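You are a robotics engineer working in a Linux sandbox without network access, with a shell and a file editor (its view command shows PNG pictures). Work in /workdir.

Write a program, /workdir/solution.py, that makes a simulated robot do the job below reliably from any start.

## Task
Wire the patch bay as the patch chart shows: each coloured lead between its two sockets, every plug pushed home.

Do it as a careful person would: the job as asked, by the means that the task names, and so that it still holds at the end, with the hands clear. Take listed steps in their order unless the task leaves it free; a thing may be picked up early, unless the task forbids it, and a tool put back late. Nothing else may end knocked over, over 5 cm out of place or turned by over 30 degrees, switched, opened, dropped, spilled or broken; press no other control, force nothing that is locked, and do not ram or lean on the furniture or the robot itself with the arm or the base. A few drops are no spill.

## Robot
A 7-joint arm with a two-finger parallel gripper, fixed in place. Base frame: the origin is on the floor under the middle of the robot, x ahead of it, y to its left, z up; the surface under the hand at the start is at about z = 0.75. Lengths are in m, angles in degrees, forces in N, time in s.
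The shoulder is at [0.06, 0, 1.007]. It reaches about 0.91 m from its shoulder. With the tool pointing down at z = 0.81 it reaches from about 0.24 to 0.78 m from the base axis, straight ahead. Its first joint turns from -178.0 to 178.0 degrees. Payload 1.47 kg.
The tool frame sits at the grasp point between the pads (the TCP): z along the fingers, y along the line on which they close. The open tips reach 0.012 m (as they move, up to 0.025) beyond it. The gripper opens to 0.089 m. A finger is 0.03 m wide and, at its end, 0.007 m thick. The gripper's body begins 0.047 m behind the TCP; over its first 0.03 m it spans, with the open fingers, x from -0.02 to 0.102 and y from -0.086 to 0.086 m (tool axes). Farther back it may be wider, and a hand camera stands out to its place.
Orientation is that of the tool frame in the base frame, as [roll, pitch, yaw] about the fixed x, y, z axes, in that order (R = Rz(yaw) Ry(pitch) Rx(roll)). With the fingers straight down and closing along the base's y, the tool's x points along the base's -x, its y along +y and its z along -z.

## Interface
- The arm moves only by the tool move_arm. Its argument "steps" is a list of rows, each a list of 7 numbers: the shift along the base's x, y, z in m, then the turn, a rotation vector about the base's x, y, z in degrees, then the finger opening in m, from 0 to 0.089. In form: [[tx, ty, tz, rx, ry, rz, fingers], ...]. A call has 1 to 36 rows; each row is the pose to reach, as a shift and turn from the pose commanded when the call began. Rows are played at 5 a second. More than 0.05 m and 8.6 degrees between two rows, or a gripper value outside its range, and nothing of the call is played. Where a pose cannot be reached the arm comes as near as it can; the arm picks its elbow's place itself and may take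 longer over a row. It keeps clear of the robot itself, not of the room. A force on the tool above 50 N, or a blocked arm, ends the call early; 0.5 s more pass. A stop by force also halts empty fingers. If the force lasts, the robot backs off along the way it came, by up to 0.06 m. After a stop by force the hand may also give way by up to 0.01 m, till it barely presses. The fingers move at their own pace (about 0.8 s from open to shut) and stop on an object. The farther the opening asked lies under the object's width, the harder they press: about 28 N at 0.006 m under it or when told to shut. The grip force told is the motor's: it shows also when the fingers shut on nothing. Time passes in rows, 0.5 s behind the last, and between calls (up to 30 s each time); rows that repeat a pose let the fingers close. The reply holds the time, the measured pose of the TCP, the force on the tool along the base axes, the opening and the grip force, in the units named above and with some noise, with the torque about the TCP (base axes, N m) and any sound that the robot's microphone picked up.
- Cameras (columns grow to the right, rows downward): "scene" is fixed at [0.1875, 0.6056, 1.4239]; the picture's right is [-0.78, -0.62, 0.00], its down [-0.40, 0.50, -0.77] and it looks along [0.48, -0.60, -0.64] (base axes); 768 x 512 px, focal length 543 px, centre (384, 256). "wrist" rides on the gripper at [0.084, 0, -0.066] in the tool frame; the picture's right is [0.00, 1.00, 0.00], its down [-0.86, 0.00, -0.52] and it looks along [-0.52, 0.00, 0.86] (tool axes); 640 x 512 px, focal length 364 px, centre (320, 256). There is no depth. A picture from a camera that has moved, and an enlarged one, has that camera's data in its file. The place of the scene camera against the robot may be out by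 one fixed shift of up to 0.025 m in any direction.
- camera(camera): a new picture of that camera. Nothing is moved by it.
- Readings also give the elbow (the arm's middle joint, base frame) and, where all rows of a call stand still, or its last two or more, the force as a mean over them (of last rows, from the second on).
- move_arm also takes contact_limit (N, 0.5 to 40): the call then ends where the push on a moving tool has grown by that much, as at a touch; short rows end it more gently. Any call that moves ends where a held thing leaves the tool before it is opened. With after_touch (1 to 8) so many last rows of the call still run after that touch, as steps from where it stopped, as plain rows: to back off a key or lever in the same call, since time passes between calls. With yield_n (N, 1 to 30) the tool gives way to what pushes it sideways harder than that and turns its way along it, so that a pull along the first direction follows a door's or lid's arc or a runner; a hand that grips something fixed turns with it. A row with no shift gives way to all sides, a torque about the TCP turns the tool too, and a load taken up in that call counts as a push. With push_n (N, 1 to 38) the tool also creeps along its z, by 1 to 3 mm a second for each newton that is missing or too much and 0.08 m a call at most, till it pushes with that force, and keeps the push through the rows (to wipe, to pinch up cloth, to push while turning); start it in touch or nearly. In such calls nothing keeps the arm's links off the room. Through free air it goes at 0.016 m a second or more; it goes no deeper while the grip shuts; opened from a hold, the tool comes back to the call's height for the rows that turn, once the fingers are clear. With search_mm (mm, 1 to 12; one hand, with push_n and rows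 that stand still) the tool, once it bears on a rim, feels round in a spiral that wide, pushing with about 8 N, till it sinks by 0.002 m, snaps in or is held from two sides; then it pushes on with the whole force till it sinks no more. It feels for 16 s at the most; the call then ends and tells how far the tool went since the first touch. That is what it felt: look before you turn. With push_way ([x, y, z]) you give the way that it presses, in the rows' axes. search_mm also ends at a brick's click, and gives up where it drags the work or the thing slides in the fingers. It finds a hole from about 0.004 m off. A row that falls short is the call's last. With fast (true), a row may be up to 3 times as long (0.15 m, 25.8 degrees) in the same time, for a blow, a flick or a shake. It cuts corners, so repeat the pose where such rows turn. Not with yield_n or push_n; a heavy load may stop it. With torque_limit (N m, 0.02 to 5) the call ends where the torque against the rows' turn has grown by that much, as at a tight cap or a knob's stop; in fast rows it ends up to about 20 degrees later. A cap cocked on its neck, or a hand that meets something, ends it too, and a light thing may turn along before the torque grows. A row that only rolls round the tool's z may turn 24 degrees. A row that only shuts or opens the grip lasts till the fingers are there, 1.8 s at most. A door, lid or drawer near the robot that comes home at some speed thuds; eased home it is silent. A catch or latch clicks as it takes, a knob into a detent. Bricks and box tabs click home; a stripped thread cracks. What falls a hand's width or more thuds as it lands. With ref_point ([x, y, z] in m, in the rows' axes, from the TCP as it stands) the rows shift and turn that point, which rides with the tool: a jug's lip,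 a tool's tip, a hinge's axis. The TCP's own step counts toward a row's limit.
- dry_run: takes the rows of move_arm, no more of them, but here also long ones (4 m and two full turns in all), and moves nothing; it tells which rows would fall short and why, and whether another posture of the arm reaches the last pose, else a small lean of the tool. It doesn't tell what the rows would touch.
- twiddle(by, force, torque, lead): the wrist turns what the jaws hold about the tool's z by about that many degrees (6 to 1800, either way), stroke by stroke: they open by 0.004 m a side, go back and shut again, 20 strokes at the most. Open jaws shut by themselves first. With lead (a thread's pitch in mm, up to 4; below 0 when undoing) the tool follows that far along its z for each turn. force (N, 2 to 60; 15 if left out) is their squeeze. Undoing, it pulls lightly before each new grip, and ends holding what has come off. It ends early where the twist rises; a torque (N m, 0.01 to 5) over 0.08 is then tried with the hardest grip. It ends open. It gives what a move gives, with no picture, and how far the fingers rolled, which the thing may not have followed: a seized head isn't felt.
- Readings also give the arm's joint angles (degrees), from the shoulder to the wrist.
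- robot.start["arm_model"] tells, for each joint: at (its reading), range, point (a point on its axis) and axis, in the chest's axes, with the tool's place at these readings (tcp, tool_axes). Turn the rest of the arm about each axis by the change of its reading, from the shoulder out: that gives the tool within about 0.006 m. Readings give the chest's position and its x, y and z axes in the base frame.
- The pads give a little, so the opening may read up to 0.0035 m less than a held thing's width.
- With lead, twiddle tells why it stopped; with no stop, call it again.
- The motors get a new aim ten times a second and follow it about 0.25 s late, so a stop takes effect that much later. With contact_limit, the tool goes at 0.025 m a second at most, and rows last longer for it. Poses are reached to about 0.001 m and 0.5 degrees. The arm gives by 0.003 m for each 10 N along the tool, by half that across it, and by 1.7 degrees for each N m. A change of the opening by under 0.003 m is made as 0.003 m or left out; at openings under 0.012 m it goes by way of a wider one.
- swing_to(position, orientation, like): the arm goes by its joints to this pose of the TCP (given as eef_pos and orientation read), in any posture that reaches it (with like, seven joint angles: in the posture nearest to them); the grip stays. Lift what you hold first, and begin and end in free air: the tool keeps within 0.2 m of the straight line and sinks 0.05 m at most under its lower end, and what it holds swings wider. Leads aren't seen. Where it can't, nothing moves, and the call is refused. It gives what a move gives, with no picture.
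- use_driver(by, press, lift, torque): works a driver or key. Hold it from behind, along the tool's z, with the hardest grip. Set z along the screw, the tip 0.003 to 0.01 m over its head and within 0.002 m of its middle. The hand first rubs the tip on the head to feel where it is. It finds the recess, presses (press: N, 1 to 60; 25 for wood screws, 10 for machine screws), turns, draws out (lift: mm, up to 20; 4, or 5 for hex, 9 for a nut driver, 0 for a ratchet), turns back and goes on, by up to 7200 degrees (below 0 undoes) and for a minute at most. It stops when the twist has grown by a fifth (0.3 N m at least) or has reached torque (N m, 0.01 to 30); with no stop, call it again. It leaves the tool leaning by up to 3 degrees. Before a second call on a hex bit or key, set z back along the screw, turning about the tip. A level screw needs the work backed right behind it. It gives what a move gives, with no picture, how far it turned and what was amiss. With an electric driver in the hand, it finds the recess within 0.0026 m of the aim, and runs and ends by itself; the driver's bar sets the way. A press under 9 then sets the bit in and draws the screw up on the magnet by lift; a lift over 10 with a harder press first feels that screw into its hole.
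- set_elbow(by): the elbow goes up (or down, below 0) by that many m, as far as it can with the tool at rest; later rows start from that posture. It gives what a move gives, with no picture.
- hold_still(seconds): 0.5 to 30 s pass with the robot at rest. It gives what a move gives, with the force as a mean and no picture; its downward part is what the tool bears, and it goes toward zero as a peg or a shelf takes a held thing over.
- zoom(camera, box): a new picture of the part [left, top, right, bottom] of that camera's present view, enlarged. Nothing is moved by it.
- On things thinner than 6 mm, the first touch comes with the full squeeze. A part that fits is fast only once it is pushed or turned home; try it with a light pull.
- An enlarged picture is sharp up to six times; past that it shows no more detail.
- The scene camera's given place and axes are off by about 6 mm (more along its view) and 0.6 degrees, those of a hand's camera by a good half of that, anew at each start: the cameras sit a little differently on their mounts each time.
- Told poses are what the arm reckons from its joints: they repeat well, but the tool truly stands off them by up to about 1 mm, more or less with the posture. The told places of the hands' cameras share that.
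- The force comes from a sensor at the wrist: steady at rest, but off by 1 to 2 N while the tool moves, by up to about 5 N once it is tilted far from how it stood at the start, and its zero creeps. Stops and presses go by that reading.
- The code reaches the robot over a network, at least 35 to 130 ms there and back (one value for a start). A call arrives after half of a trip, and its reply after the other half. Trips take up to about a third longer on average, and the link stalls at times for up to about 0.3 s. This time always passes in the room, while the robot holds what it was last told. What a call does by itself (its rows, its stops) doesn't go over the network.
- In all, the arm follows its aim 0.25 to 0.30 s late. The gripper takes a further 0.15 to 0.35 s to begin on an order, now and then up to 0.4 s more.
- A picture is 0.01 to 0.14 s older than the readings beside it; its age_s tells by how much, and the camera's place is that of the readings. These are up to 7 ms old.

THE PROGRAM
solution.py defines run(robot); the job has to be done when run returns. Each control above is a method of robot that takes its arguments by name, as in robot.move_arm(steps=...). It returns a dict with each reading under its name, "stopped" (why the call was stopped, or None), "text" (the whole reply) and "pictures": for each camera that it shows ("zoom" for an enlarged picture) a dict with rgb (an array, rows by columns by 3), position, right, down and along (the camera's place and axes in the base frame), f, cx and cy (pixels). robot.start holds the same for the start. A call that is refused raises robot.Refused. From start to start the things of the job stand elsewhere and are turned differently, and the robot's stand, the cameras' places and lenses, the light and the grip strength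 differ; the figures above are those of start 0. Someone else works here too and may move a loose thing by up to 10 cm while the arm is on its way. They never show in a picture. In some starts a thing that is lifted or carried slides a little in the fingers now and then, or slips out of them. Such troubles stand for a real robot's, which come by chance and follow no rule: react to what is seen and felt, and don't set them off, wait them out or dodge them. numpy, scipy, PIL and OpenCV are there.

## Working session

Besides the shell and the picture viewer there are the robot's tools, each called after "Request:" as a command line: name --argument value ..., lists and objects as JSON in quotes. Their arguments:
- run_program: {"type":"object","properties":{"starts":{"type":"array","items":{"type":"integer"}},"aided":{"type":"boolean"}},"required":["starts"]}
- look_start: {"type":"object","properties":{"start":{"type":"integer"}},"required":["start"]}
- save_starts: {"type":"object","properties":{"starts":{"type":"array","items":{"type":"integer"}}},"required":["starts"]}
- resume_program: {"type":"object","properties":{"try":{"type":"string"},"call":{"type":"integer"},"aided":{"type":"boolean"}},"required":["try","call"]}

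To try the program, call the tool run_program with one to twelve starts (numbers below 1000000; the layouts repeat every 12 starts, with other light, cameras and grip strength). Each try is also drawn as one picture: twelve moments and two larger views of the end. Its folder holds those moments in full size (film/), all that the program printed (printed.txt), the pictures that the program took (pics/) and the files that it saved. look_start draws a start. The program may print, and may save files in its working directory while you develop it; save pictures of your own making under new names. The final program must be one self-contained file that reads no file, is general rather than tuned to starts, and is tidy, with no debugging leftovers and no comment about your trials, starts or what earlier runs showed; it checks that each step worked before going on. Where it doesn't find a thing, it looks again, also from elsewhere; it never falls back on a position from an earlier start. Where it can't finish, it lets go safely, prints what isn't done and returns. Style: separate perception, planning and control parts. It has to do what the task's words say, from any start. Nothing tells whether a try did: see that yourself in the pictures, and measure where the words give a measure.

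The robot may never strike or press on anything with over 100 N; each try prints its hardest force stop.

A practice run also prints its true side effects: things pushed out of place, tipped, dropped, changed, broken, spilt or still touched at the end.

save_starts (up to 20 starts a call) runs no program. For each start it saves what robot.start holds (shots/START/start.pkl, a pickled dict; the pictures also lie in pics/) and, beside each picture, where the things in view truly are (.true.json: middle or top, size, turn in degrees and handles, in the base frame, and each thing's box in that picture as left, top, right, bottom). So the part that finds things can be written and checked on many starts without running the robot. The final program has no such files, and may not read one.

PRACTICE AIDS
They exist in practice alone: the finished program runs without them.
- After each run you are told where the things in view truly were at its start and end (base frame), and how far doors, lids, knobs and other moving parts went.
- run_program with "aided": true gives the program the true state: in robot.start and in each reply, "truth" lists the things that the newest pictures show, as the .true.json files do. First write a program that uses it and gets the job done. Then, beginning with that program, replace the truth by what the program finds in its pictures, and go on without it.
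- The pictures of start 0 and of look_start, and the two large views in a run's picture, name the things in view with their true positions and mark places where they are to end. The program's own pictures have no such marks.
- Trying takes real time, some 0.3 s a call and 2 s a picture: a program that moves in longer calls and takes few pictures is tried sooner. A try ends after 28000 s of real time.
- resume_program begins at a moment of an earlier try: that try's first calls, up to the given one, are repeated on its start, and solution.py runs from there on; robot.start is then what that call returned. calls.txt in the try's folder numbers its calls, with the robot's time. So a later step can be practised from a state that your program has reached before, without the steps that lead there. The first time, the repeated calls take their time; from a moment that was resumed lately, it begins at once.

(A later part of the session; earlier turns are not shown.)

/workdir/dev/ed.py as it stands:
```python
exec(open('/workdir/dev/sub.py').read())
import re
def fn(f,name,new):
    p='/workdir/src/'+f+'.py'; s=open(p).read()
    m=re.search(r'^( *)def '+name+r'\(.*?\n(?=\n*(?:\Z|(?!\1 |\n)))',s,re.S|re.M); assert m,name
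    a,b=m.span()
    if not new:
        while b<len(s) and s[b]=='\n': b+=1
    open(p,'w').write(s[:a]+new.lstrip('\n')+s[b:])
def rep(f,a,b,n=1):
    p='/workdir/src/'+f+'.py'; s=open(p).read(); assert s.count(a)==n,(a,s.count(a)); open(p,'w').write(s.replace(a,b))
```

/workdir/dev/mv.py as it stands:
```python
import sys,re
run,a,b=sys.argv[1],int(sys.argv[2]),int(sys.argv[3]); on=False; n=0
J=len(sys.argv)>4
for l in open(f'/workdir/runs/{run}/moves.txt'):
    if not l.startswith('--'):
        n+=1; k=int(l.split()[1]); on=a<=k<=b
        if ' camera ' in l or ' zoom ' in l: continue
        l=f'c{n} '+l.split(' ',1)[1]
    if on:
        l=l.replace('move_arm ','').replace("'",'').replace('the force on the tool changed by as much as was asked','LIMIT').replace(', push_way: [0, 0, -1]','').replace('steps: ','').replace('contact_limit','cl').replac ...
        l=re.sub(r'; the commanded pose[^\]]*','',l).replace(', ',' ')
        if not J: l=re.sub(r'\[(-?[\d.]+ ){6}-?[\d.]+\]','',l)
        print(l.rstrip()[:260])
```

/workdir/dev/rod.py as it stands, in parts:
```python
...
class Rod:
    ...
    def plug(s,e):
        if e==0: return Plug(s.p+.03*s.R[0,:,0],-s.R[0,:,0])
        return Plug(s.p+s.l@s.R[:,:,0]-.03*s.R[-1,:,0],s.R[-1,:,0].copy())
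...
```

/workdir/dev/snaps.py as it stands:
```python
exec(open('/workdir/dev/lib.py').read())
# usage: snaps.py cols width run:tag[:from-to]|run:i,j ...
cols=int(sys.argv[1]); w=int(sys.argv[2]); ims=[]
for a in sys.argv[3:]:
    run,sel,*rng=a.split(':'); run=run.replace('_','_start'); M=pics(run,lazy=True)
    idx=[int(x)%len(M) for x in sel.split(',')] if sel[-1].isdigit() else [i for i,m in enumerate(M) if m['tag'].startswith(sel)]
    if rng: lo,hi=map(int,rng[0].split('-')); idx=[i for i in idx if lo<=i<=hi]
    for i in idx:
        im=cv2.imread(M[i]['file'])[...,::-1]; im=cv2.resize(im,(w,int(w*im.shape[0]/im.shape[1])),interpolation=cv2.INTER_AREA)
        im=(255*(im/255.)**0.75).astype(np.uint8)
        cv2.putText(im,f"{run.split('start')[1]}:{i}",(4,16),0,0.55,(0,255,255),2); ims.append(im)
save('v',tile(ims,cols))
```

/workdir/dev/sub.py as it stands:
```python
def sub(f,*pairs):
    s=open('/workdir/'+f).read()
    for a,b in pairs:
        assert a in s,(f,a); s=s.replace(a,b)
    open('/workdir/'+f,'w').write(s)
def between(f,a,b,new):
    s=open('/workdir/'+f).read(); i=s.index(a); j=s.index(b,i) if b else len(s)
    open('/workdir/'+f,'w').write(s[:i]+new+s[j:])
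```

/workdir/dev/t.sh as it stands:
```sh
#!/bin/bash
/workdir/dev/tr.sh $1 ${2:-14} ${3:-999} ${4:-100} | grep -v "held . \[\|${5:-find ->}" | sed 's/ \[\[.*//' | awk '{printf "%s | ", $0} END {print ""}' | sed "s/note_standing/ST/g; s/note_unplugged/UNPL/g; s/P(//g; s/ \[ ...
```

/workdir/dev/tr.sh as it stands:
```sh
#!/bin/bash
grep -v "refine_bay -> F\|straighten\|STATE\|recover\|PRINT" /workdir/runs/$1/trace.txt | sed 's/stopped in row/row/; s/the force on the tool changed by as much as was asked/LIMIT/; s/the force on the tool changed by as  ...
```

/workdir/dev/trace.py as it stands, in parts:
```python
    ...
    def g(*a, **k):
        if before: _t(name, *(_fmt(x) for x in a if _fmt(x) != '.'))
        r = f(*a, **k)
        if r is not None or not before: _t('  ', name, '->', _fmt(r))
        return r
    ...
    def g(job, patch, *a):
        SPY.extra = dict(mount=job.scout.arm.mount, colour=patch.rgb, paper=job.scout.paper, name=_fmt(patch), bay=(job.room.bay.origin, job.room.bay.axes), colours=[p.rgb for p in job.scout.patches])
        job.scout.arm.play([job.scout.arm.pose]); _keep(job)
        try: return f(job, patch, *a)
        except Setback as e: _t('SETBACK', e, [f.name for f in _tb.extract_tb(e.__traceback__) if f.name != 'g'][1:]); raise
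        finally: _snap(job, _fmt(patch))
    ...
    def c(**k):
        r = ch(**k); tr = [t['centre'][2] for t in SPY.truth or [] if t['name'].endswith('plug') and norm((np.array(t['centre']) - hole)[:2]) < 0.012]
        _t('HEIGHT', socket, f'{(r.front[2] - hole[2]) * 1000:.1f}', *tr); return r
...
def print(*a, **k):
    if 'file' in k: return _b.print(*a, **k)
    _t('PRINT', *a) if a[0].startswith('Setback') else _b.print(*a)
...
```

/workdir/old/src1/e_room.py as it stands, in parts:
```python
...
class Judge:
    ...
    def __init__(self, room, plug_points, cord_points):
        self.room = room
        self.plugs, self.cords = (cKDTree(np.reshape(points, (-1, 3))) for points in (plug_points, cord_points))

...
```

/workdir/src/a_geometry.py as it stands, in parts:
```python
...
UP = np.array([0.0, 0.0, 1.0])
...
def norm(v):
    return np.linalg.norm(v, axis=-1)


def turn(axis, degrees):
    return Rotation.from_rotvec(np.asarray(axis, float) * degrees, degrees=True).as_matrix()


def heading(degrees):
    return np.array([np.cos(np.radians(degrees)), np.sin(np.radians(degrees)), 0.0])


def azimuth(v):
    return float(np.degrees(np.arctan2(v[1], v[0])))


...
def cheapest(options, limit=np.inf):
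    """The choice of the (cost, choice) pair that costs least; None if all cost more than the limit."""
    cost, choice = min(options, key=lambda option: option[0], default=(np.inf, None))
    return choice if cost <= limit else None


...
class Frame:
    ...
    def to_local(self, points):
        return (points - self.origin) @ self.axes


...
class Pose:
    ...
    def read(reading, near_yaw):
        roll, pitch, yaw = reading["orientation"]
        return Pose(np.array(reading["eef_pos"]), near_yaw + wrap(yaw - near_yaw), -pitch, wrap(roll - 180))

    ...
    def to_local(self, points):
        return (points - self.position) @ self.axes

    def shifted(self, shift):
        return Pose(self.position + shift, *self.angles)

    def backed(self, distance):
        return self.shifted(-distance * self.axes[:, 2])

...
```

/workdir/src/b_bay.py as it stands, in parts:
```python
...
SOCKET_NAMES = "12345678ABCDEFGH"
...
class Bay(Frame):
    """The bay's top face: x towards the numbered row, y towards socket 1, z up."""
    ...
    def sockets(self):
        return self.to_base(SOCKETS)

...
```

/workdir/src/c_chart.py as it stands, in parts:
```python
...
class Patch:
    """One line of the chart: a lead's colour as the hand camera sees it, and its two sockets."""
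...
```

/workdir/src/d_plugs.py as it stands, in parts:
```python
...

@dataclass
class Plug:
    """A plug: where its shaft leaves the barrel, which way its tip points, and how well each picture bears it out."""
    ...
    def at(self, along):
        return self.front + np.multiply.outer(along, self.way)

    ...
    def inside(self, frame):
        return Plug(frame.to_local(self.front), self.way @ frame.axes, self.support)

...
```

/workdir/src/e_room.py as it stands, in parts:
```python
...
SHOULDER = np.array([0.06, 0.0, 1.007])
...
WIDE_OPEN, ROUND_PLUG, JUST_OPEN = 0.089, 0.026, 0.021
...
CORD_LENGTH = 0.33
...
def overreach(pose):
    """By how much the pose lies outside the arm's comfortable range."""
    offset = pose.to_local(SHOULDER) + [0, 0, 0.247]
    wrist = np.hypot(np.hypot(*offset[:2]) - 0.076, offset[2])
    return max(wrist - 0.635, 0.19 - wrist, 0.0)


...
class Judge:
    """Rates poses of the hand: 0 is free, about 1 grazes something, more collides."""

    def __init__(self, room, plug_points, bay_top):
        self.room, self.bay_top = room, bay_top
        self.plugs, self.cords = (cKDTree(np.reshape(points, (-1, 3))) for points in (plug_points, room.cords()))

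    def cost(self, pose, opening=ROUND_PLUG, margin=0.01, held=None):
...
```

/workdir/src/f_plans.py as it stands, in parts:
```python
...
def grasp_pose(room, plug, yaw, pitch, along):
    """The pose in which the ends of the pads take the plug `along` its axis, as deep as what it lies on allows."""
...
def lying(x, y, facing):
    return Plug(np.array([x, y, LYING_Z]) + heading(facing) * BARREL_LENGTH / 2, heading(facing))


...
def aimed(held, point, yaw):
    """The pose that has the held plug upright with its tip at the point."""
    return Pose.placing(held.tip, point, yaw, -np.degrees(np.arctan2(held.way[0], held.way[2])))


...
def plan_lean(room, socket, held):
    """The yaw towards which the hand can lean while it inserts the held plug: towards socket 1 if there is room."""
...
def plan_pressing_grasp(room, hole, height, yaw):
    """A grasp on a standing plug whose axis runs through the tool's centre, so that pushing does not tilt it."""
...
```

View /workdir/tmp/v.png

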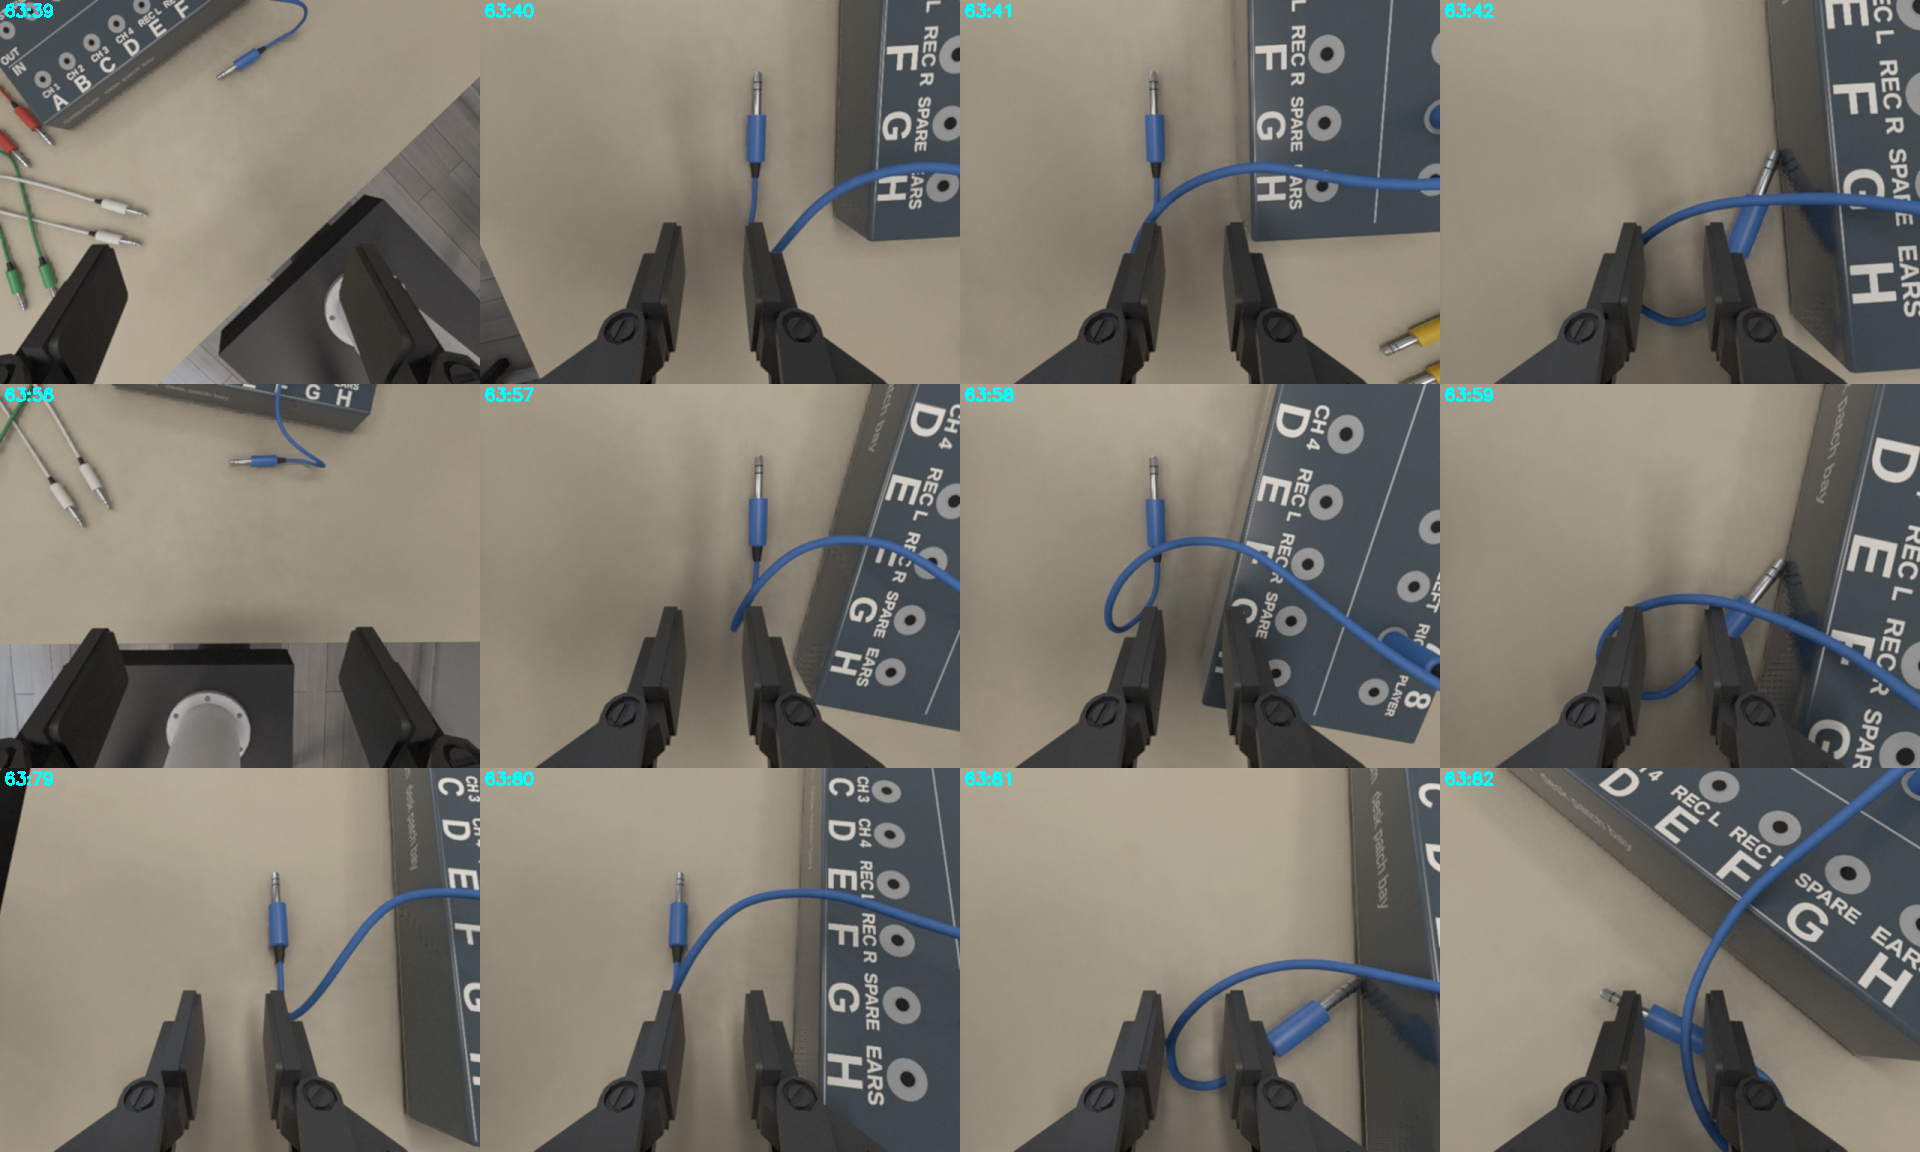

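```bash
cd /workdir && dev/t.sh 025_start64 75 175 170; dev/t.sh 025_start67 24 85 170; python3 dev/snaps.py 4 480 025_61:107 025_64:87,88,95,146,148,149,150 025_67:30,32,73,74 && echo ok
```

```text
#79 put_down | #81 insert purple 15 [0.380 0.033 0.758] az149 dr0 | #88 held 3 None | #88 SETBACK the plug does not show between the fingers [insert, enter, take_aim, check_hold] | #89 put_down | #89 find_bay | #94 put_down | #96 insert purple 15 [0.394 0.017 0.757] az132 dr0 | #101 held 3 None | #101 SETBACK the plug does not show between the fingers [insert, enter, take_aim, check_hold] | #102 put_down | #102 find_bay | #104 insert purple 15 [0.424 -0.005 0.758] az120 dr-0 | #110 ST 15 purple 0.011 | #111 HEIGHT 15 0.2 | #113 move_lead green [0.441 0.231 0.756] az-144 dr-0 | #118 insert green 3 [0.450 0.053 0.756] az80 dr0 | #124 ST 3 green 0.011 | #125 HEIGHT 3 -0.1 0.813 | #127 insert green 9 [0.439 0.030 0.756] az117 dr0 | #139 clear_hole [0.556 0.043 0.804] | #146 clear_hole [0.556 0.043 0.804] | #149 ST 9 green 0.011 | #149 UNPL 9 | #149 SETBACK the plug has fallen out of the socket [insert, _press, press_home, grasp_standing] | #150 find_bay | #152 unplug 3 | #152 UNPL 3 | #154 move_lead green [0.419 0.057 0.756] az132 dr0 | #159 insert green 3 [0.423 0.088 0.756] az112 dr0 | #165 ST 3 green 0.012 | #166 HEIGHT 3 0.2 0.813 | #168 insert green 9 [0.394 0.062 0.756] az129 dr-0 | #174 ST 9 green 0.011 | #175 HEIGHT 9 0.4 0.813 | 
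#26 ST 6 blue 0.011 | #27 HEIGHT 6 0.0 0.813 | #32 SETBACK the plug is not where it was [pick_up, close_in, needed] | #33 find_bay | #38 put_down | #43 put_down | #45 insert blue 13 [0.352 0.023 0.756] az147 dr-0 | #51 ST 13 blue 0.012 | #52 HEIGHT 13 0.1 0.813 | #54 move_lead white [0.561 0.403 0.766] az-179 dr-14 | #59 insert white 5 [0.382 0.108 0.756] az98 dr6 | #65 ST 5 white 0.010 | #66 HEIGHT 5 -0.3 0.813 | #68 insert white 12 [0.400 0.034 0.758] az130 dr-0 | #74 ST 12 white 0.012 | #74 SETBACK row 4: LIMIT [insert, _press, press_home, grasp_standing, move_until_touch, move] | #76 HEIGHT 12 0.2 0.813 | #77 find_bay | #79 move_lead purple [0.593 -0.313 0.756] az157 dr-0 | #84 insert purple 4 [0.383 0.142 0.756] az106 dr3 | 
ok
```

View /workdir/tmp/v.png

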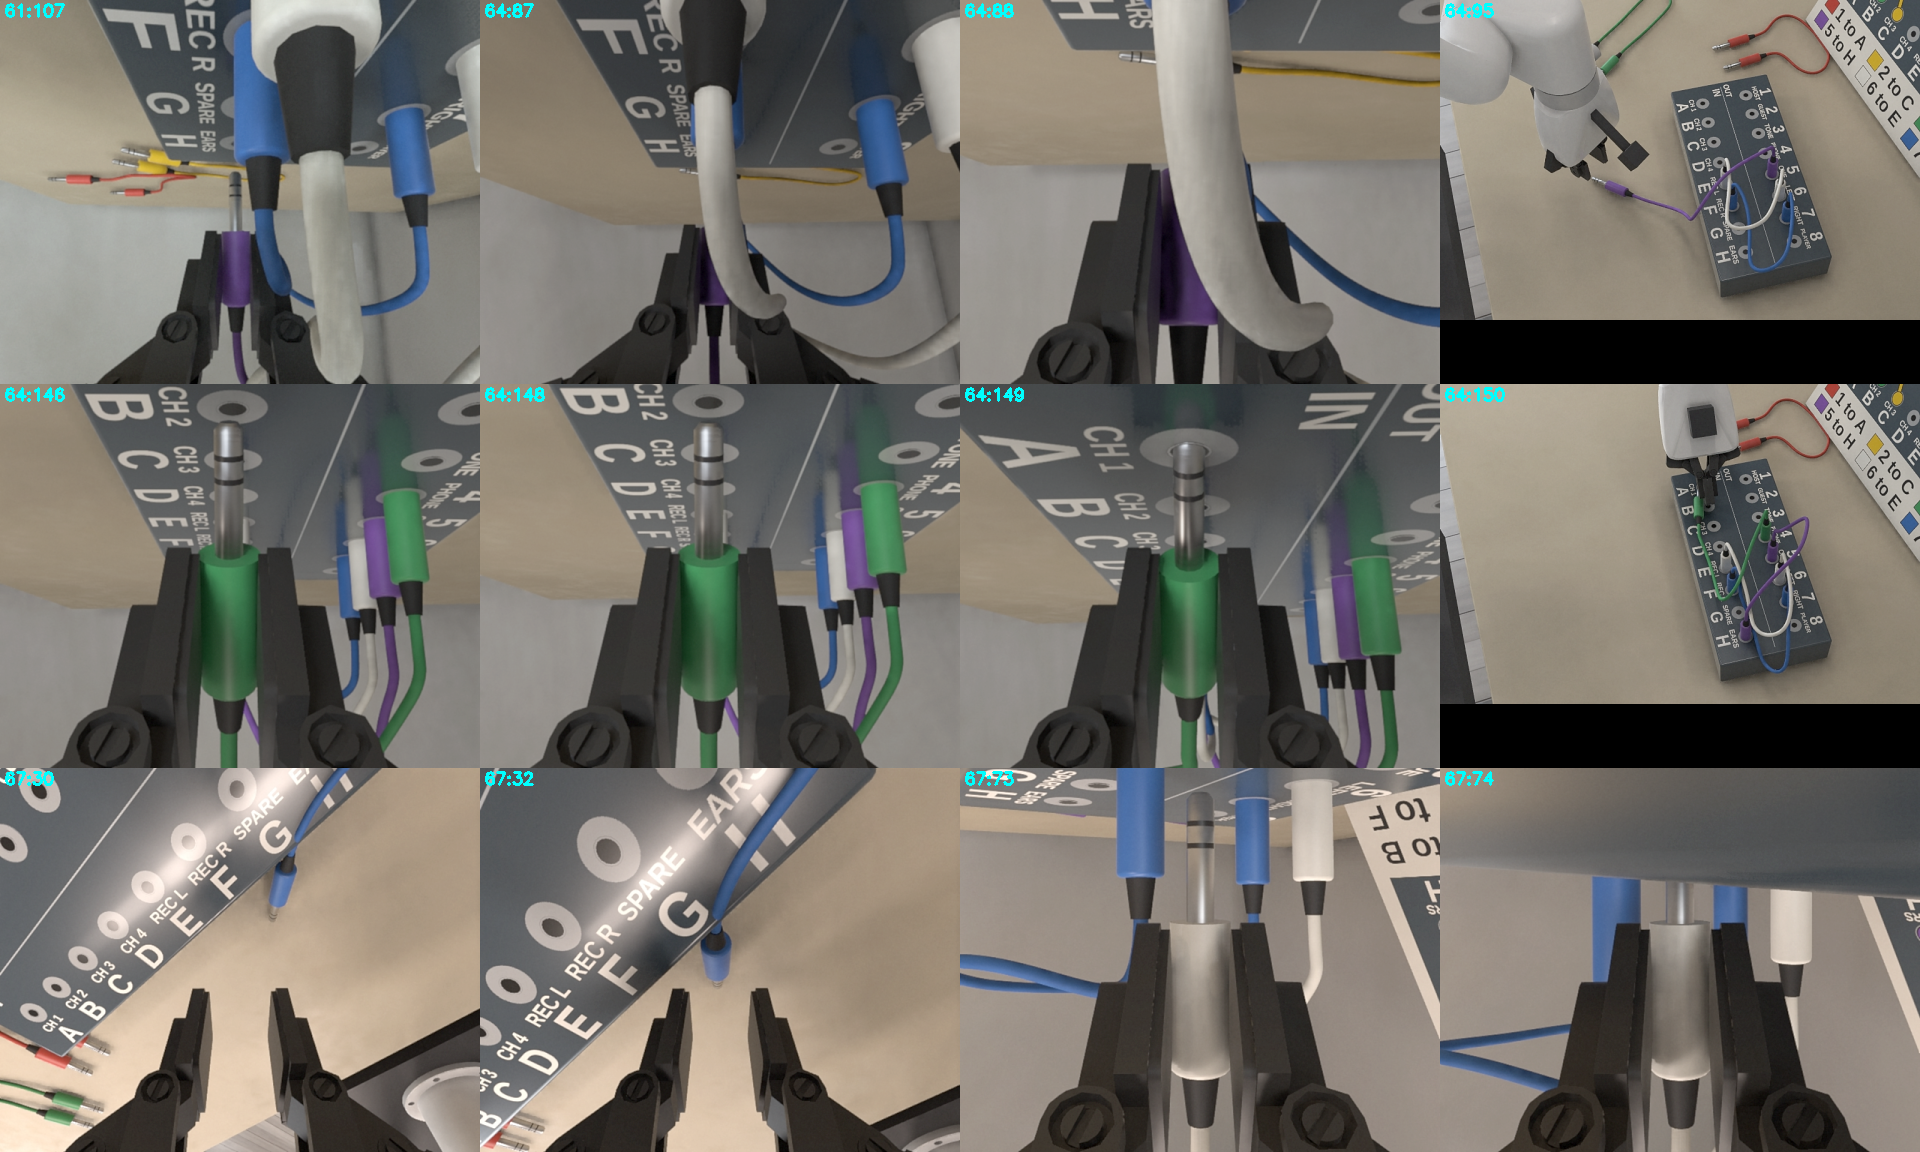

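```bash
cd /workdir && python3 dev/mv.py 025_start64 130 149 | sed 's/  */ /g' | cut -c1-210 | grep -v "^c[0-9]* [0-9]* {3} " | head -70
```

```text
c442 130 {15 cl: 5} [0.4482 0.0096 0.78] [-180.0 -24.8 115.6] [0.6 0.4 -0.7] 0.0265
c444 130 {19 cl: 7} [0.5587 0.0642 0.8759] [179.9 59.9 84.0] [0.6 0.3 -1.0] 0.014
-- refine_bay -> F([ 0.5801 -0.05 0.8046] -5.8)
-- held 3 [ 0.6 0. -1.8] 8.7
c447 132 {5 cl: 8} [0.5579 0.0607 0.8734] [179.6 51.4 83.8] [0.6 0.4 -0.9] 0.014 [mf: [0.53 0.6 -1.05]]
-- refine_bay -> F([ 0.5799 -0.05 0.8046] -5.7)
-- held 3 [-0.2 -0. 0. ] 0.3
c450 134 {5 cl: 8} [0.5577 0.0605 0.8661] [179.9 50.9 84.1] [0.3 0.4 -0.6] 0.014 [mf: [0.4 0.43 -0.8]]
c451 134 {3 push_n: 10.2 search_mm: 4} [0.5583 0.0657 0.8601] [-179.5 51.0 84.7] [-4.6 0.8 8.5] 0.0135 [mf: [-0.03 0.15 6.99] the tool went since the first touch: [0.0004 0.005 -0.0025]]
-- held 2 [ 0.3 0. -0.5] 0.1
c453 135 {7 cl: 15} [0.5592 0.06 0.8721] [179.8 50.9 84.3] [0.6 0.6 -1.1] 0.0135 [mf: [0.57 0.51 -1.09]]
-- refine_bay -> F([ 0.5797 -0.0497 0.8049] -5.8)
-- held 3 [-0.9 -0. -0.2] 6.3
c456 137 {4 cl: 8} [0.5588 0.0588 0.8706] [179.6 44.7 84.2] [0.5 0.5 -1.0] 0.0135 [mf: [0.39 0.68 -1.2]]
-- refine_bay -> F([ 0.5799 -0.0497 0.8048] -5.8)
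-- held 3 [ 0.3 0. -0. ] 0.8
c459 139 {5 cl: 8} [0.5587 0.0582 0.8639] [179.4 43.9 84.1] [0.6 0.6 -0.9] 0.0135 [mf: [0.56 0.62 -1.04]]
-- clear_hole [0.5562 0.0432 0.8049]
c460 139 {24 cl: 5} [0.6267 0.0754 0.8618] [179.4 43.9 84.0] [0.3 0.5 -1.0] 0.0135
c461 139 {28 cl: 8} [0.5587 0.0583 0.8717] [179.4 43.9 84.1] [0.5 0.5 -0.8] 0.0135 [mf: [0.52 0.56 -0.86]]
-- refine_bay -> F([ 0.58 -0.0498 0.8048] -5.8)
-- held 3 [ 0.6 0. -1. ] 1.9
c464 141 {6 cl: 8} [0.5586 0.057 0.8639] [179.5 41.9 84.1] [0.4 0.6 -0.9] 0.0135 [mf: [0.39 0.64 -0.93]]
c465 141 {3 push_n: 10.07 search_mm: 5} [0.5551 0.0525 0.857] [178.3 41.8 83.2] [4.6 -0.5 6.4] 0.0135 [mf: [0.22 0.37 6.79] the tool went since the first touch: [-0.0038 -0.0048 -0.0033]]
c466 141 {8 push_n: 10.07 yield_n: 1} [0.5558 0.0522 0.8569] [179.6 41.9 84.0] [0.8 -0.1 10.3] 0.0135 [mf: [1.59 -0.57 10.0]]
c467 141 {5 push_n: 1.0 yield_n: 1} [0.5544 0.052 0.8572] [-179.6 42.1 84.5] [0.7 0.5 0.3] 0.0135 [mf: [1.71 0.43 2.51]]
-- held 2 [-2.3 -0. 2.5] 0.1
c469 142 {9 cl: 15} [0.5581 0.0575 0.8773] [-179.7 42.1 84.5] [0.4 0.5 -1.0] 0.0135 [mf: [0.36 0.46 -0.95]]
-- refine_bay -> F([ 0.5799 -0.0498 0.8046] -5.8)
-- held 3 [ 0.3 0. -0.2] 4.0
c472 144 {4 cl: 8} [0.5579 0.06 0.8754] [180.0 38.1 84.3] [0.5 0.3 -0.8] 0.0135 [mf: [0.46 0.44 -0.98]]
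-- refine_bay -> F([ 0.5803 -0.0498 0.8047] -5.8)
-- held 3 [ 0.1 0. -0.1] 1.4
c475 146 {5 cl: 8} [0.5581 0.06 0.8679] [179.7 39.1 84.1] [0.5 0.4 -0.8] 0.0135 [mf: [0.45 0.46 -0.92]]
-- clear_hole [0.5565 0.0431 0.8047]
c476 146 {24 cl: 5} [0.5656 0.1294 0.8661] [179.7 39.2 84.1] [0.3 0.3 -0.7] 0.0135
c477 146 {28 cl: 8} [0.5587 0.06 0.8763] [179.7 39.1 84.1] [0.3 0.3 -0.4] 0.0135 [mf: [0.36 0.4 -0.56]]
-- refine_bay -> F([ 0.58 -0.0496 0.8048] -5.8)
-- held 3 [-0.3 -0. 0.1] 0.3
c480 148 {6 cl: 8} [0.5578 0.0605 0.8683] [179.8 39.6 84.1] [0.4 0.4 -0.6] 0.0135 [mf: [0.38 0.39 -0.72]]
c481 148 {3 push_n: 10.28 search_mm: 6} [0.5578 0.0626 0.8479] [178.9 38.6 82.9] [1.1 0.1 0.5] 0.0135 [mf: [0.7 -0.69 6.67] the tool went since the first touch: [-0.0005 0.0022 -0.0087] stopped in row 3: it san
-- held 2 [-2.5 -0. 2.8] 0.2
-- note_standing 9 green 0.0115
c484 149 {8 cl: 7} [0.5563 0.0438 0.851] [-179.8 35.1 82.9] [0.4 0.4 -0.7] 0.0205
-- note_unplugged 9
-- SETBACK the plug has fallen out of the socket [insert _press press_home grasp_standing]
```

```bash
cd /workdir && for s in 60 61 62 63 64 65 66 67 68 69 70 71; do echo -n "$s: "; grep "held [23]" runs/025_start$s/trace.txt | tr -d '[]' | awk '{ if ($4=="None" || $7>2.5 || sqrt($4*$4+$6*$6)>3) printf "%s m%s (%s %s) %s | ", $1,$3,$4,$6,$7; n++} END {print n}'; done; cat dev/lib.py | head -40
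```

```text
60: #26 m2 (2.6 -2.4) 0.4 | #35 m2 (3.1 -2.8) 0.4 | #47 m3 (0.8 -2.1) 3.3 | #72 m2 (2.6 -2.2) 0.4 | #81 m2 (0.4 -7.2) 0.3 | #93 m3 (2.1 -3.1) 1.9 | #95 m2 (2.7 -2.2) 0.4 | #104 m2 (2.3 -2.7) 0.4 | 30
61: #41 m2 (-0.1 -6.5) 0.3 | #62 m3 (-2.3 1.4) 2.7 | #78 m2 (2.7 -1.9) 0.3 | #134 m2 (3.2 -1.8) 0.3 | 18
62: #26 m2 (1.6 -3.2) 0.4 | #40 m2 (3.1 -2.4) 0.3 | #52 m3 (0.3 1.2) 2.8 | #77 m2 (2.9 -2.1) 0.3 | #86 m2 (3.7 -3.) 0.3 | #99 m2 (2.3 -2.3) 0.3 | #100 m2 (2.8 -2.4) 0.3 | #112 m3 (0.7 2.3) 3.0 | #114 m2 (3.1 -3.2) 0.3 | 30
63: #32 m2 (2.9 -1.8) 0.3 | #54 m2 (2.1 -2.2) 0.3 | #71 m2 (2.5 -2.1) 0.3 | 9
64: #26 m2 (2.6 -2.2) 0.3 | #35 m2 (2.3 -2.3) 0.3 | #56 m3 (-2. 1.1) 5.2 | #74 m2 (2.4 -2.2) 0.3 | #88 m3 (None )  | #101 m3 (None )  | #111 m2 (2.3 -2.7) 0.4 | #125 m2 (2.2 -2.4) 0.3 | #132 m3 (0.6 -1.8) 8.7 | #137 m3 (-0.9 -0.2) 6.3 | #142 m2 (-2.3 2.5) 0.1 | #144 m3 (0.3 -0.2) 4.0 | #149 m2 (-2.5 2.8) 0.2 | #166 m2 (3.1 -2.3) 0.3 | #175 m2 (2. -2.3) 0.3 | 44
65: #26 m2 (2.8 -2.2) 0.3 | #40 m2 (2.6 -2.9) 0.3 | #61 m3 (-1.4 0.6) 2.9 | #77 m2 (3. -2.1) 0.3 | #86 m2 (3.3 -3.) 0.3 | #100 m2 (3.2 -2.7) 0.3 | #172 m3 (-0.2 -1.) 2.6 | 30
66: #26 m2 (1.9 -2.7) 0.4 | #35 m2 (2.2 -2.7) 0.4 | #72 m2 (2.9 -2.5) 0.4 | #95 m3 (-1.8 0.2) 3.5 | #97 m2 (3. -3.5) 0.4 | #111 m2 (2.5 -2.1) 0.4 | #118 m3 (-0.2 -1.6) 4.9 | #122 m2 (2.5 -2.7) 0.4 | 28
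67: #27 m2 (2.7 -1.9) 0.3 | #50 m3 (0.2 -1.1) 2.8 | #52 m2 (1.5 -4.2) 0.4 | #89 m3 (1.9 -1.5) 3.2 | #91 m2 (3.3 -2.6) 0.3 | #100 m2 (3.5 -4.1) 0.7 | #114 m2 (2.7 -2.2) 0.3 | #123 m2 (1.6 -3.6) 0.4 | #137 m2 (2.4 -2.1) 0.3 | 27
68: #26 m2 (2.7 -1.9) 0.3 | #35 m2 (2.6 -2.2) 0.3 | #72 m2 (2.8 -2.2) 0.3 | #128 m2 (2.9 -1.9) 0.3 | #154 m2 (3.3 -2.5) 0.3 | #163 m2 (2.4 -2.1) 0.3 | 27
69: #38 m2 (2.8 -1.9) 0.3 | #47 m2 (2.2 -2.1) 0.3 | #84 m2 (2.6 -2.3) 0.3 | #92 m3 (0.8 0.7) 3.5 | #93 m2 (3.3 -2.8) 0.0 | #108 m2 (2.6 -1.7) 0.3 | 27
70: #26 m2 (3. -2.1) 0.3 | #40 m2 (2.8 -2.5) 0.3 | #54 m2 (3.1 -2.6) 0.3 | #63 m2 (2.2 -2.5) 0.3 | #83 m2 (2.9 -2.7) 0.3 | #90 m3 (1.6 -0.7) 4.4 | #92 m2 (3. -2.3) 0.3 | #125 m2 (2.2 -2.1) 0.3 | 27
71: #32 m2 (1.9 -2.9) 0.4 | #41 m2 (1. -5.8) 0.4 | #55 m2 (-2. -4.5) 0.2 | #78 m2 (3.1 -4.) 0.4 | #104 m2 (2.9 -3.3) 0.4 | #118 m2 (3.5 -2.4) 0.3 | #127 m2 (2.2 -2.4) 0.4 | 27
import glob,pickle,sys,os,time
for f in sorted(glob.glob('/workdir/src/*.py')): exec(compile(open(f).read(),f,'exec'))
def load(f): return pickle.load(open(f,'rb'))
def save(name,rgb): cv2.imwrite(f'/workdir/tmp/{name}.png',np.ascontiguousarray(np.clip(rgb,0,255).astype(np.uint8)[...,::-1]) if rgb.ndim==3 else np.clip(rgb,0,255).astype(np.uint8))
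def tile(ims,cols):
    h=max(i.shape[0] for i in ims); w=max(i.shape[1] for i in ims)
    ims=[np.dstack([i]*3) if i.ndim==2 else i for i in ims]
    ims=[np.pad(i,((0,h-i.shape[0]),(0,w-i.shape[1]),(0,0))) for i in ims]; ims+=[ims[0]*0]*(-len(ims)%cols)
    return np.vstack([np.hstack(ims[i:i+cols]) for i in range(0,len(ims),cols)])
np.set_printoptions(suppress=True,precision=4,linewidth=170)
def pics(run,lazy=False):
    run=run if '/' in run else '/workdir/runs/'+run
    meta=load(run+'/meta.pkl'); fs=sorted([f for f in glob.glob(run+'/pics/*.png') if not os.path.basename(f).startswith('000_')],key=lambda f:int(os.path.basename(f).split('_')[0]))
    if len(fs)!=len(meta): print('count mismatch',len(fs),len(meta))
    for m,f in zip(meta,fs): m['rgb']=None if lazy else cv2.imread(f)[...,::-1]; m['file']=f
    return meta
def scene(run):
    import json
    d=json.load(open(f'/workdir/runs/{run}/pics/000_scene.json')); d['rgb']=cv2.imread(f'/workdir/runs/{run}/pics/000_scene.png')[...,::-1]; return d
def true_plugs(truth):
    out=[]
    for t in truth or []:
        if t['name'].endswith(' plug'):
            ti=np.radians(t.get('tilt',0)); d=heading(t['yaw']+90)*np.sin(ti)+UP*np.cos(ti); out.append((t['name'].split()[0],np.array(t['centre'])-0.008*d,-d))
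    return out
NAMES=['red','yellow','green','purple','white','blue']
def draw(im,P,pl,col=(0,255,255),txt=None):
    side=unit(np.cross(pl.way,pl.front-P.origin))
    o=[(30,3.2),(0,3.2),(0,7),(-34,7),(-34,4),(-46,3)]; o=o+[(s,-w) for s,w in o[::-1]]
    px=P.project(np.array([pl.front+s/1e3*pl.way+w/1e3*side for s,w in o]))
    if np.abs(px).max()>5000: return
    cv2.polylines(im,[np.int32(px*16)],True,col,1,cv2.LINE_AA,4)
    if txt: cv2.putText(im,txt,tuple(np.int32(px[0])),0,0.45,col)
```

```bash
cd /workdir && cat dev/mv.py; for a in "69 17 17" "70 68 68" "63 96 96" "61 146 146"; do set -- $a; echo "== $1"; python3 dev/mv.py 025_start$1 $2 $3 | sed 's/  */ /g' | grep -B4 -m1 SETBACK | cut -c1-260; done
```

```text
import sys,re
run,a,b=sys.argv[1],int(sys.argv[2]),int(sys.argv[3]); on=False; n=0
J=len(sys.argv)>4
for l in open(f'/workdir/runs/{run}/moves.txt'):
    if not l.startswith('--'):
        n+=1; k=int(l.split()[1]); on=a<=k<=b
        if ' camera ' in l or ' zoom ' in l: continue
        l=f'c{n} '+l.split(' ',1)[1]
    if on:
        l=l.replace('move_arm ','').replace("'",'').replace('the force on the tool changed by as much as was asked','LIMIT').replace(', push_way: [0, 0, -1]','').replace('steps: ','').replace('contact_limit','cl').replace('mean force','mf')
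        l=re.sub(r'; the commanded pose[^\]]*','',l).replace(', ',' ')
        if not J: l=re.sub(r'\[(-?[\d.]+ ){6}-?[\d.]+\]','',l)
        print(l.rstrip()[:260])
== 69
c64 17 {7} [0.4995 -0.0402 1.214] [179.9 16.4 -32.5] [0.2 0.0 -0.5] 0.0137 [mf: [0.07 -0.08 -0.36]]
c65 17 {8} [0.479 -0.0388 1.2341] [-179.8 15.3 -32.4] [0.2 -0.1 -0.4] 0.0137 [mf: [0.18 -0.08 -0.44]]
c66 17 {36} [0.3759 0.4452 1.2044] [-180.0 -17.9 -0.9] [0.2 0.0 -0.1] 0.0137
c67 17 {36} [0.2745 0.5445 1.2135] [-179.5 -18.8 -0.3] [0.4 -0.3 -0.5] 0.0137 [out of reach approached as far as the arm can: row 10 (row 10: the arm is stretched; short by 0.008 m and 0.0 degrees)]
-- SETBACK a pose is out of reach [move_lead move_lead lay move play]
== 70
c224 68 {3} [0.3262 0.1302 0.7776] [179.9 -10.1 70.9] [0.0 0.1 0.2] 0.0137 [mf: [0.22 -0.02 0.35]]
c225 68 {22 cl: 5} [0.3121 0.1565 1.2014] [179.9 -10.2 70.9] [0.1 -0.1 0.1] 0.0137
c226 68 {36} [0.3214 -0.2441 1.2013] [180.0 -10.0 -118.5] [0.0 0.2 -0.3] 0.0137
c227 68 {36} [0.2781 -0.4836 1.2031] [-179.7 -9.9 179.6] [0.2 -0.3 -0.5] 0.0137 [out of reach approached as far as the arm can: row 16 (row 16: the arm is stretched; short by 0.006 m and 0.0 degrees)]
-- SETBACK a pose is out of reach [move_lead move_lead lay move play]
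== 63
c369 96 {3} [0.414 -0.0288 0.7779] [-179.9 -9.9 -44.2] [0.3 -0.6 0.0] 0.0136 [mf: [0.3 -0.51 0.13]]
c370 96 {22 cl: 5} [0.3459 0.0118 1.2013] [-179.9 -10.0 -44.2] [0.4 -0.6 -0.2] 0.0136
c371 96 {36} [0.2848 -0.477 1.2031] [-179.9 -10.3 44.7] [0.0 -0.1 -0.3] 0.0136
c372 96 {36} [0.289 -0.4816 1.2024] [-179.9 -10.3 44.7] [0.3 -0.9 -0.4] 0.0136 [out of reach approached as far as the arm can: row 1 (row 1: the arm is stretched; short by 0.009 m and 0.0 degrees)]
-- SETBACK a pose is out of reach [move_lead move_lead lay move play]
== 61
c561 146 {15 cl: 5} [0.348 -0.0164 0.775] [-179.8 -0.2 -9.9] [0.7 0.0 0.3] 0.026 ["stopped in row 15: LIMIT]
c562 146 {3} [0.348 -0.0164 0.7751] [-179.8 -0.2 -9.9] [0.6 -0.4 0.1] 0.0141 [mf: [0.53 -0.21 0.24]]
c563 146 {22 cl: 5} [0.3358 0.0074 1.1992] [-179.8 -0.2 -10.0] [0.5 -0.1 -0.7] 0.0137
c564 146 {36} [0.2836 0.4994 1.2034] [-180.0 0.2 -0.1] [0.4 -0.2 -0.5] 0.0141 [out of reach approached as far as the arm can: row 34 (row 34: the arm is stretched; short by 0.006 m and 0.0 degrees)]
-- SETBACK a pose is out of reach [move_lead move_lead lay move play]
```

```bash
cd /workdir && dev/t.sh 025_start70 26 85 170; echo; for s in 60 61 62 63 64 65 66 67 68 69 70 71; do echo -n "$s: "; python3 - <<EOF
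import re,numpy as np
bay=None; out=[]
L=open('runs/025_start$s/trace.txt').read().splitlines(); first=False
for l in L:
    m=re.search(r'refine_bay -> F\(\[(.*?)\] (\S+)\)',l)
    if m: bay=(np.array(m[1].split(),float),float(m[2]))
    m=re.search(r'HEIGHT (\d+)',l)
    if m and int(m[1])<8: first=int(m[1])+1
    m=re.search(r'find -> \[P\(\[(.*?)\] az(\S+) dr(\S+)',l)
    if m and first:
        p=np.array(m[1].split(),float)-bay[0]; a=np.radians(bay[1]); o=p[0]*np.cos(a)+p[1]*np.sin(a); c=-p[0]*np.sin(a)+p[1]*np.cos(a)-0.036*(4.5-first)
        out.append(f'{first}:({o*100:.0f},{c*100:.0f}) {(float(m[2])-bay[1])%360:.0f} d{m[3]}'); first=False
print(' | '.join(out))
EOF
done
```

```text
#26 HEIGHT 6 0.4 0.813 | #31 put_down | #33 insert blue 13 [0.384 0.003 0.756] az135 dr0 | #39 ST 13 blue 0.011 | #40 HEIGHT 13 0.2 0.813 | #42 move_lead white [0.537 0.397 0.757] az149 dr6 | #47 insert white 5 [0.403 0.087 0.757] az100 dr6 | #53 ST 5 white 0.011 | #54 HEIGHT 5 0.3 0.813 | #56 insert white 12 [0.383 0.019 0.758] az142 dr15 | #62 ST 12 white 0.011 | #63 HEIGHT 12 0.6 0.813 | #65 move_lead green [0.333 0.151 0.756] az71 dr-0 | #68 SETBACK a pose is out of reach [move_lead, move_lead, lay, move, play] | #69 put_down | #69 find_bay | #71 move_lead purple [0.664 -0.261 0.756] az172 dr0 | #76 insert purple 4 [0.402 0.121 0.756] az112 dr-0 | #82 ST 4 purple 0.011 | #83 HEIGHT 4 0.2 | #85 insert purple 15 [0.406 0.041 0.756] az146 dr-0 | 

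60: 7:(-15,4) 122 d0 | 6:(-16,5) 121 d25 | 5:(-16,5) 128 d-1 | 4:(-17,4) 137 d0 | 2:(-19,4) 149 d-0 | 2:(-21,8) 140 d6
61: 7:(-16,5) 124 d0 | 6:(-19,3) 146 d24 | 5:(-17,7) 134 d-0 | 5:(-10,5) 112 d-11
62: 7:(-14,3) 119 d6 | 6:(-16,5) 124 d20 | 5:(-15,6) 129 d-1 | 4:(-14,3) 116 d0 | 2:(-18,2) 146 d-0 | 2:(-21,8) 143 d-14
63: 7:(-11,1) 116 d-0 | 7:(-13,5) 102 d-0 | 7:(-12,6) 96 d-0
64: 7:(-14,3) 118 d20 | 6:(-17,4) 138 d27 | 5:(-18,7) 142 d-13 | 4:(-15,5) 123 d0 | 4:(-20,8) 135 d-0 | 2:(-18,6) 137 d-13
65: 7:(-14,4) 120 d4 | 6:(-16,5) 125 d26 | 5:(-17,3) 144 d1 | 4:(-17,3) 140 d0 | 2:(-19,9) 158 d-4 | 2:(-19,8) 155 d-2
66: 7:(-17,3) 140 d0 | 6:(-18,0) 159 d28 | 5:(-13,2) 128 d8 | 4:(-15,5) 125 d0 | 2:(-19,3) 149 d-0
67: 7:(-10,3) 137 d35 | 6:(-15,4) 132 d-0 | 5:(-19,2) 150 d-0 | 4:(-17,5) 129 d0 | 2:(-16,5) 128 d-4
68: 7:(-14,4) 117 d18 | 6:(-18,4) 140 d-0 | 5:(-17,7) 134 d-1 | 5:(-9,7) 92 d17 | 4:(-19,2) 149 d-0 | 2:(-18,7) 140 d17
69: 7:(-16,9) 186 d-0 | 6:(-16,2) 131 d29 | 5:(-18,6) 141 d-0 | 4:(-18,5) 139 d-0 | 2:(-19,7) 145 d-2
70: 7:(-14,4) 123 d0 | 6:(-19,4) 138 d15 | 5:(-17,3) 142 d-0 | 4:(-12,5) 109 d-0 | 2:(-21,9) 157 d14
71: 7:(-17,6) 128 d0 | 6:(-18,4) 141 d24 | 5:(-18,7) 140 d-13 | 4:(-19,5) 144 d-0 | 2:(-17,6) 131 d13
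```

```bash
cd /workdir && cat > tmp/e.py <<'EOF'
exec(open('/workdir/dev/ed.py').read())
fn('e_room','cords','''
    def cords(self, apart_from):
        """Points about where the cords of inserted plugs rise and arch."""
        points, share = [], np.linspace(0, 1, 25)[:, None]
        for patch in dict.fromkeys(self.filled.values()):
            plugs = [Plug(self.bay.sockets[socket], -UP) for socket in patch.sockets if socket in self.filled] + self.loose[patch]
            start, end = plugs[0].tail, plugs[:2][-1].tail
            rise = 0.44 * np.sqrt(max(CORD_LENGTH ** 2 - 1.2 * norm(end - start) ** 2, 0))
            if all(norm(plug.middle - apart_from) > 0.013 for plug in plugs):
                points += list(start + (end - start) * np.sin(share * np.pi / 2) ** 2 + rise * np.sin(share * np.pi) * UP)
        return points
''')
fn('e_room','judge','''
    def judge(self, apart_from=SHOULDER):
        """A judge of poses in the room as it is now, leaving out the plug at the given point.

        The stiff stub of cord over an inserted plug counts as part of the plug."""
        plugs = [(plug, 0.042) for plugs in self.loose.values() for plug in plugs]
        plugs += [(Plug(self.bay.sockets[socket], -UP), 0.078) for socket in self.filled]
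        points = [point for plug, length in plugs if norm(plug.middle - apart_from) > 0.013 for point in plug.at(np.arange(-length, 0.027, 0.006))]
        on_bay = self.bay and 0 < apart_from[2] - self.bay.origin[2] < 0.015
        return Judge(self, points, self.cords(apart_from), -0.005 if on_bay else 0.0)
''')
rep('e_room','def __init__(self, room, plug_points, bay_top):','def __init__(self, room, plug_points, cord_points, bay_top):')
rep('e_room','(plug_points, room.cords())','(plug_points, cord_points)')
rep('e_room','''@dataclass
class Room:''','''def within_reach(pose):
    """The pose, drawn in towards the robot if need be."""
    poses = [pose.shifted(-back * heading(azimuth(pose.position))) for back in np.arange(0, 0.15, 0.01)]
    return cheapest([(overreach(option), option) for option in poses])


@dataclass
class Room:''')
EOF
python3 tmp/e.py; cat > tmp/l.py <<'EOF'
exec(open('/workdir/dev/lib.py').read())
room=Room(); room.bay=Bay(np.array([0.6,-0.05,0.805]),turn(UP,0))
patches=[Patch(np.zeros(3)+k,s) if 0 else None for k,s in []]
import inspect; print([f for f in Patch.__dataclass_fields__])
class Pt:
    def __init__(s,k): s.sockets=k
P=[Pt(k) for k in [(6,13),(5,12),(4,15),(3,9),(1,10),(0,8)]]; room.loose={p:[] for p in P}
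for p in P:
  for s in p.sockets:
    for slant in ([35] if s<8 else [40,50]):
        pl=lying(0.4,0,90); g=grasp_pose(room,pl,90,90-slant,-0.022); held=pl.inside(g) if 0 else Plug(g.to_local(pl.front),pl.way@g.axes)
        j=room.judge(); c=[]
        for t in range(0,121,10):
            pose=aimed(held,room.bay.sockets[s]-0.02*UP,90+t); c.append(j.cost(pose,JUST_OPEN)+j.cost(pose.backed(0.05),JUST_OPEN))
        y=plan_lean(room,s,held); pg=plan_pressing_grasp(room,room.bay.sockets[s],0.011,y)
        print(SOCKET_NAMES[s],slant,np.round(c,1),y,pg.yaw,pg.pitch)
    room.filled[s]=p
EOF
python3 tmp/l.py
```

```text
['rgb', 'sockets']
7 35 [0. 0. 0. 0. 0. 0. 0. 0. 0. 0. 0. 0. 0.] 90.0 90.0 -35.0
F 40 [0. 0. 0. 0. 0. 0. 0. 0. 0. 0. 0. 0. 0.] 90.0 90.0 -35.0
F 50 [0.5 0.5 0.5 0.  0.  0.  0.  0.  0.  0.  0.  0.  0. ] 120.0 120.0 -35.0
6 35 [0.  0.1 0.5 1.9 2.1 2.4 2.8 3.7 5.  3.5 5.  3.7 3.3] 90.0 90.0 -35.0
E 40 [0.  0.  0.  0.  0.1 0.1 0.1 0.1 0.1 0.3 0.5 0.8 2. ] 90.0 90.0 -35.0
E 50 [0.5 0.5 0.5 0.  0.1 0.1 0.1 0.1 0.1 0.3 0.5 0.7 1.3] 120.0 90.0 -35.0
5 35 [0.  0.1 0.5 1.9 2.1 2.4 2.9 4.2 5.3 3.5 5.  4.3 3.5] 90.0 90.0 -35.0
H 40 [3.2 4.8 4.7 3.4 3.  2.8 1.2 0.2 0.  0.  0.  0.  0. ] 170.0 185.0 -35.0
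H 50 [4.8 5.9 5.7 3.7 2.9 2.4 0.6 0.1 0.  0.  0.  0.  0. ] 165.0 195.0 -35.0
4 35 [0.  0.  0.  0.  0.1 0.3 1.6 2.5 3.2 2.6 2.8 3.7 3.2] 90.0 90.0 -35.0
B 40 [0. 0. 0. 0. 0. 0. 0. 0. 0. 0. 0. 0. 0.] 90.0 90.0 -35.0
B 50 [0. 0. 0. 0. 0. 0. 0. 0. 0. 0. 0. 0. 0.] 90.0 90.0 -35.0
2 35 [0.  0.1 0.5 1.9 2.  2.4 2.9 3.8 5.  3.5 5.  3.8 2.9] 90.0 75.0 -35.0
C 40 [1.8 3.8 5.  6.  4.2 3.1 2.  0.8 0.5 0.3 0.1 0.2 1.2] 185.0 185.0 -35.0
C 50 [1.3 3.7 5.  6.1 4.  2.4 1.3 0.7 0.5 0.3 0.1 0.1 0.6] 185.0 185.0 -35.0
1 35 [0.  0.  0.  0.  0.1 0.3 1.6 2.4 3.2 2.6 2.8 3.7 3.1] 90.0 90.0 -35.0
A 40 [0.  0.  0.  0.  0.1 0.1 0.1 0.1 0.1 0.3 0.5 0.8 2. ] 90.0 90.0 -35.0
A 50 [0.  0.  0.  0.  0.1 0.1 0.1 0.1 0.1 0.3 0.5 0.7 1.3] 90.0 90.0 -35.0
```

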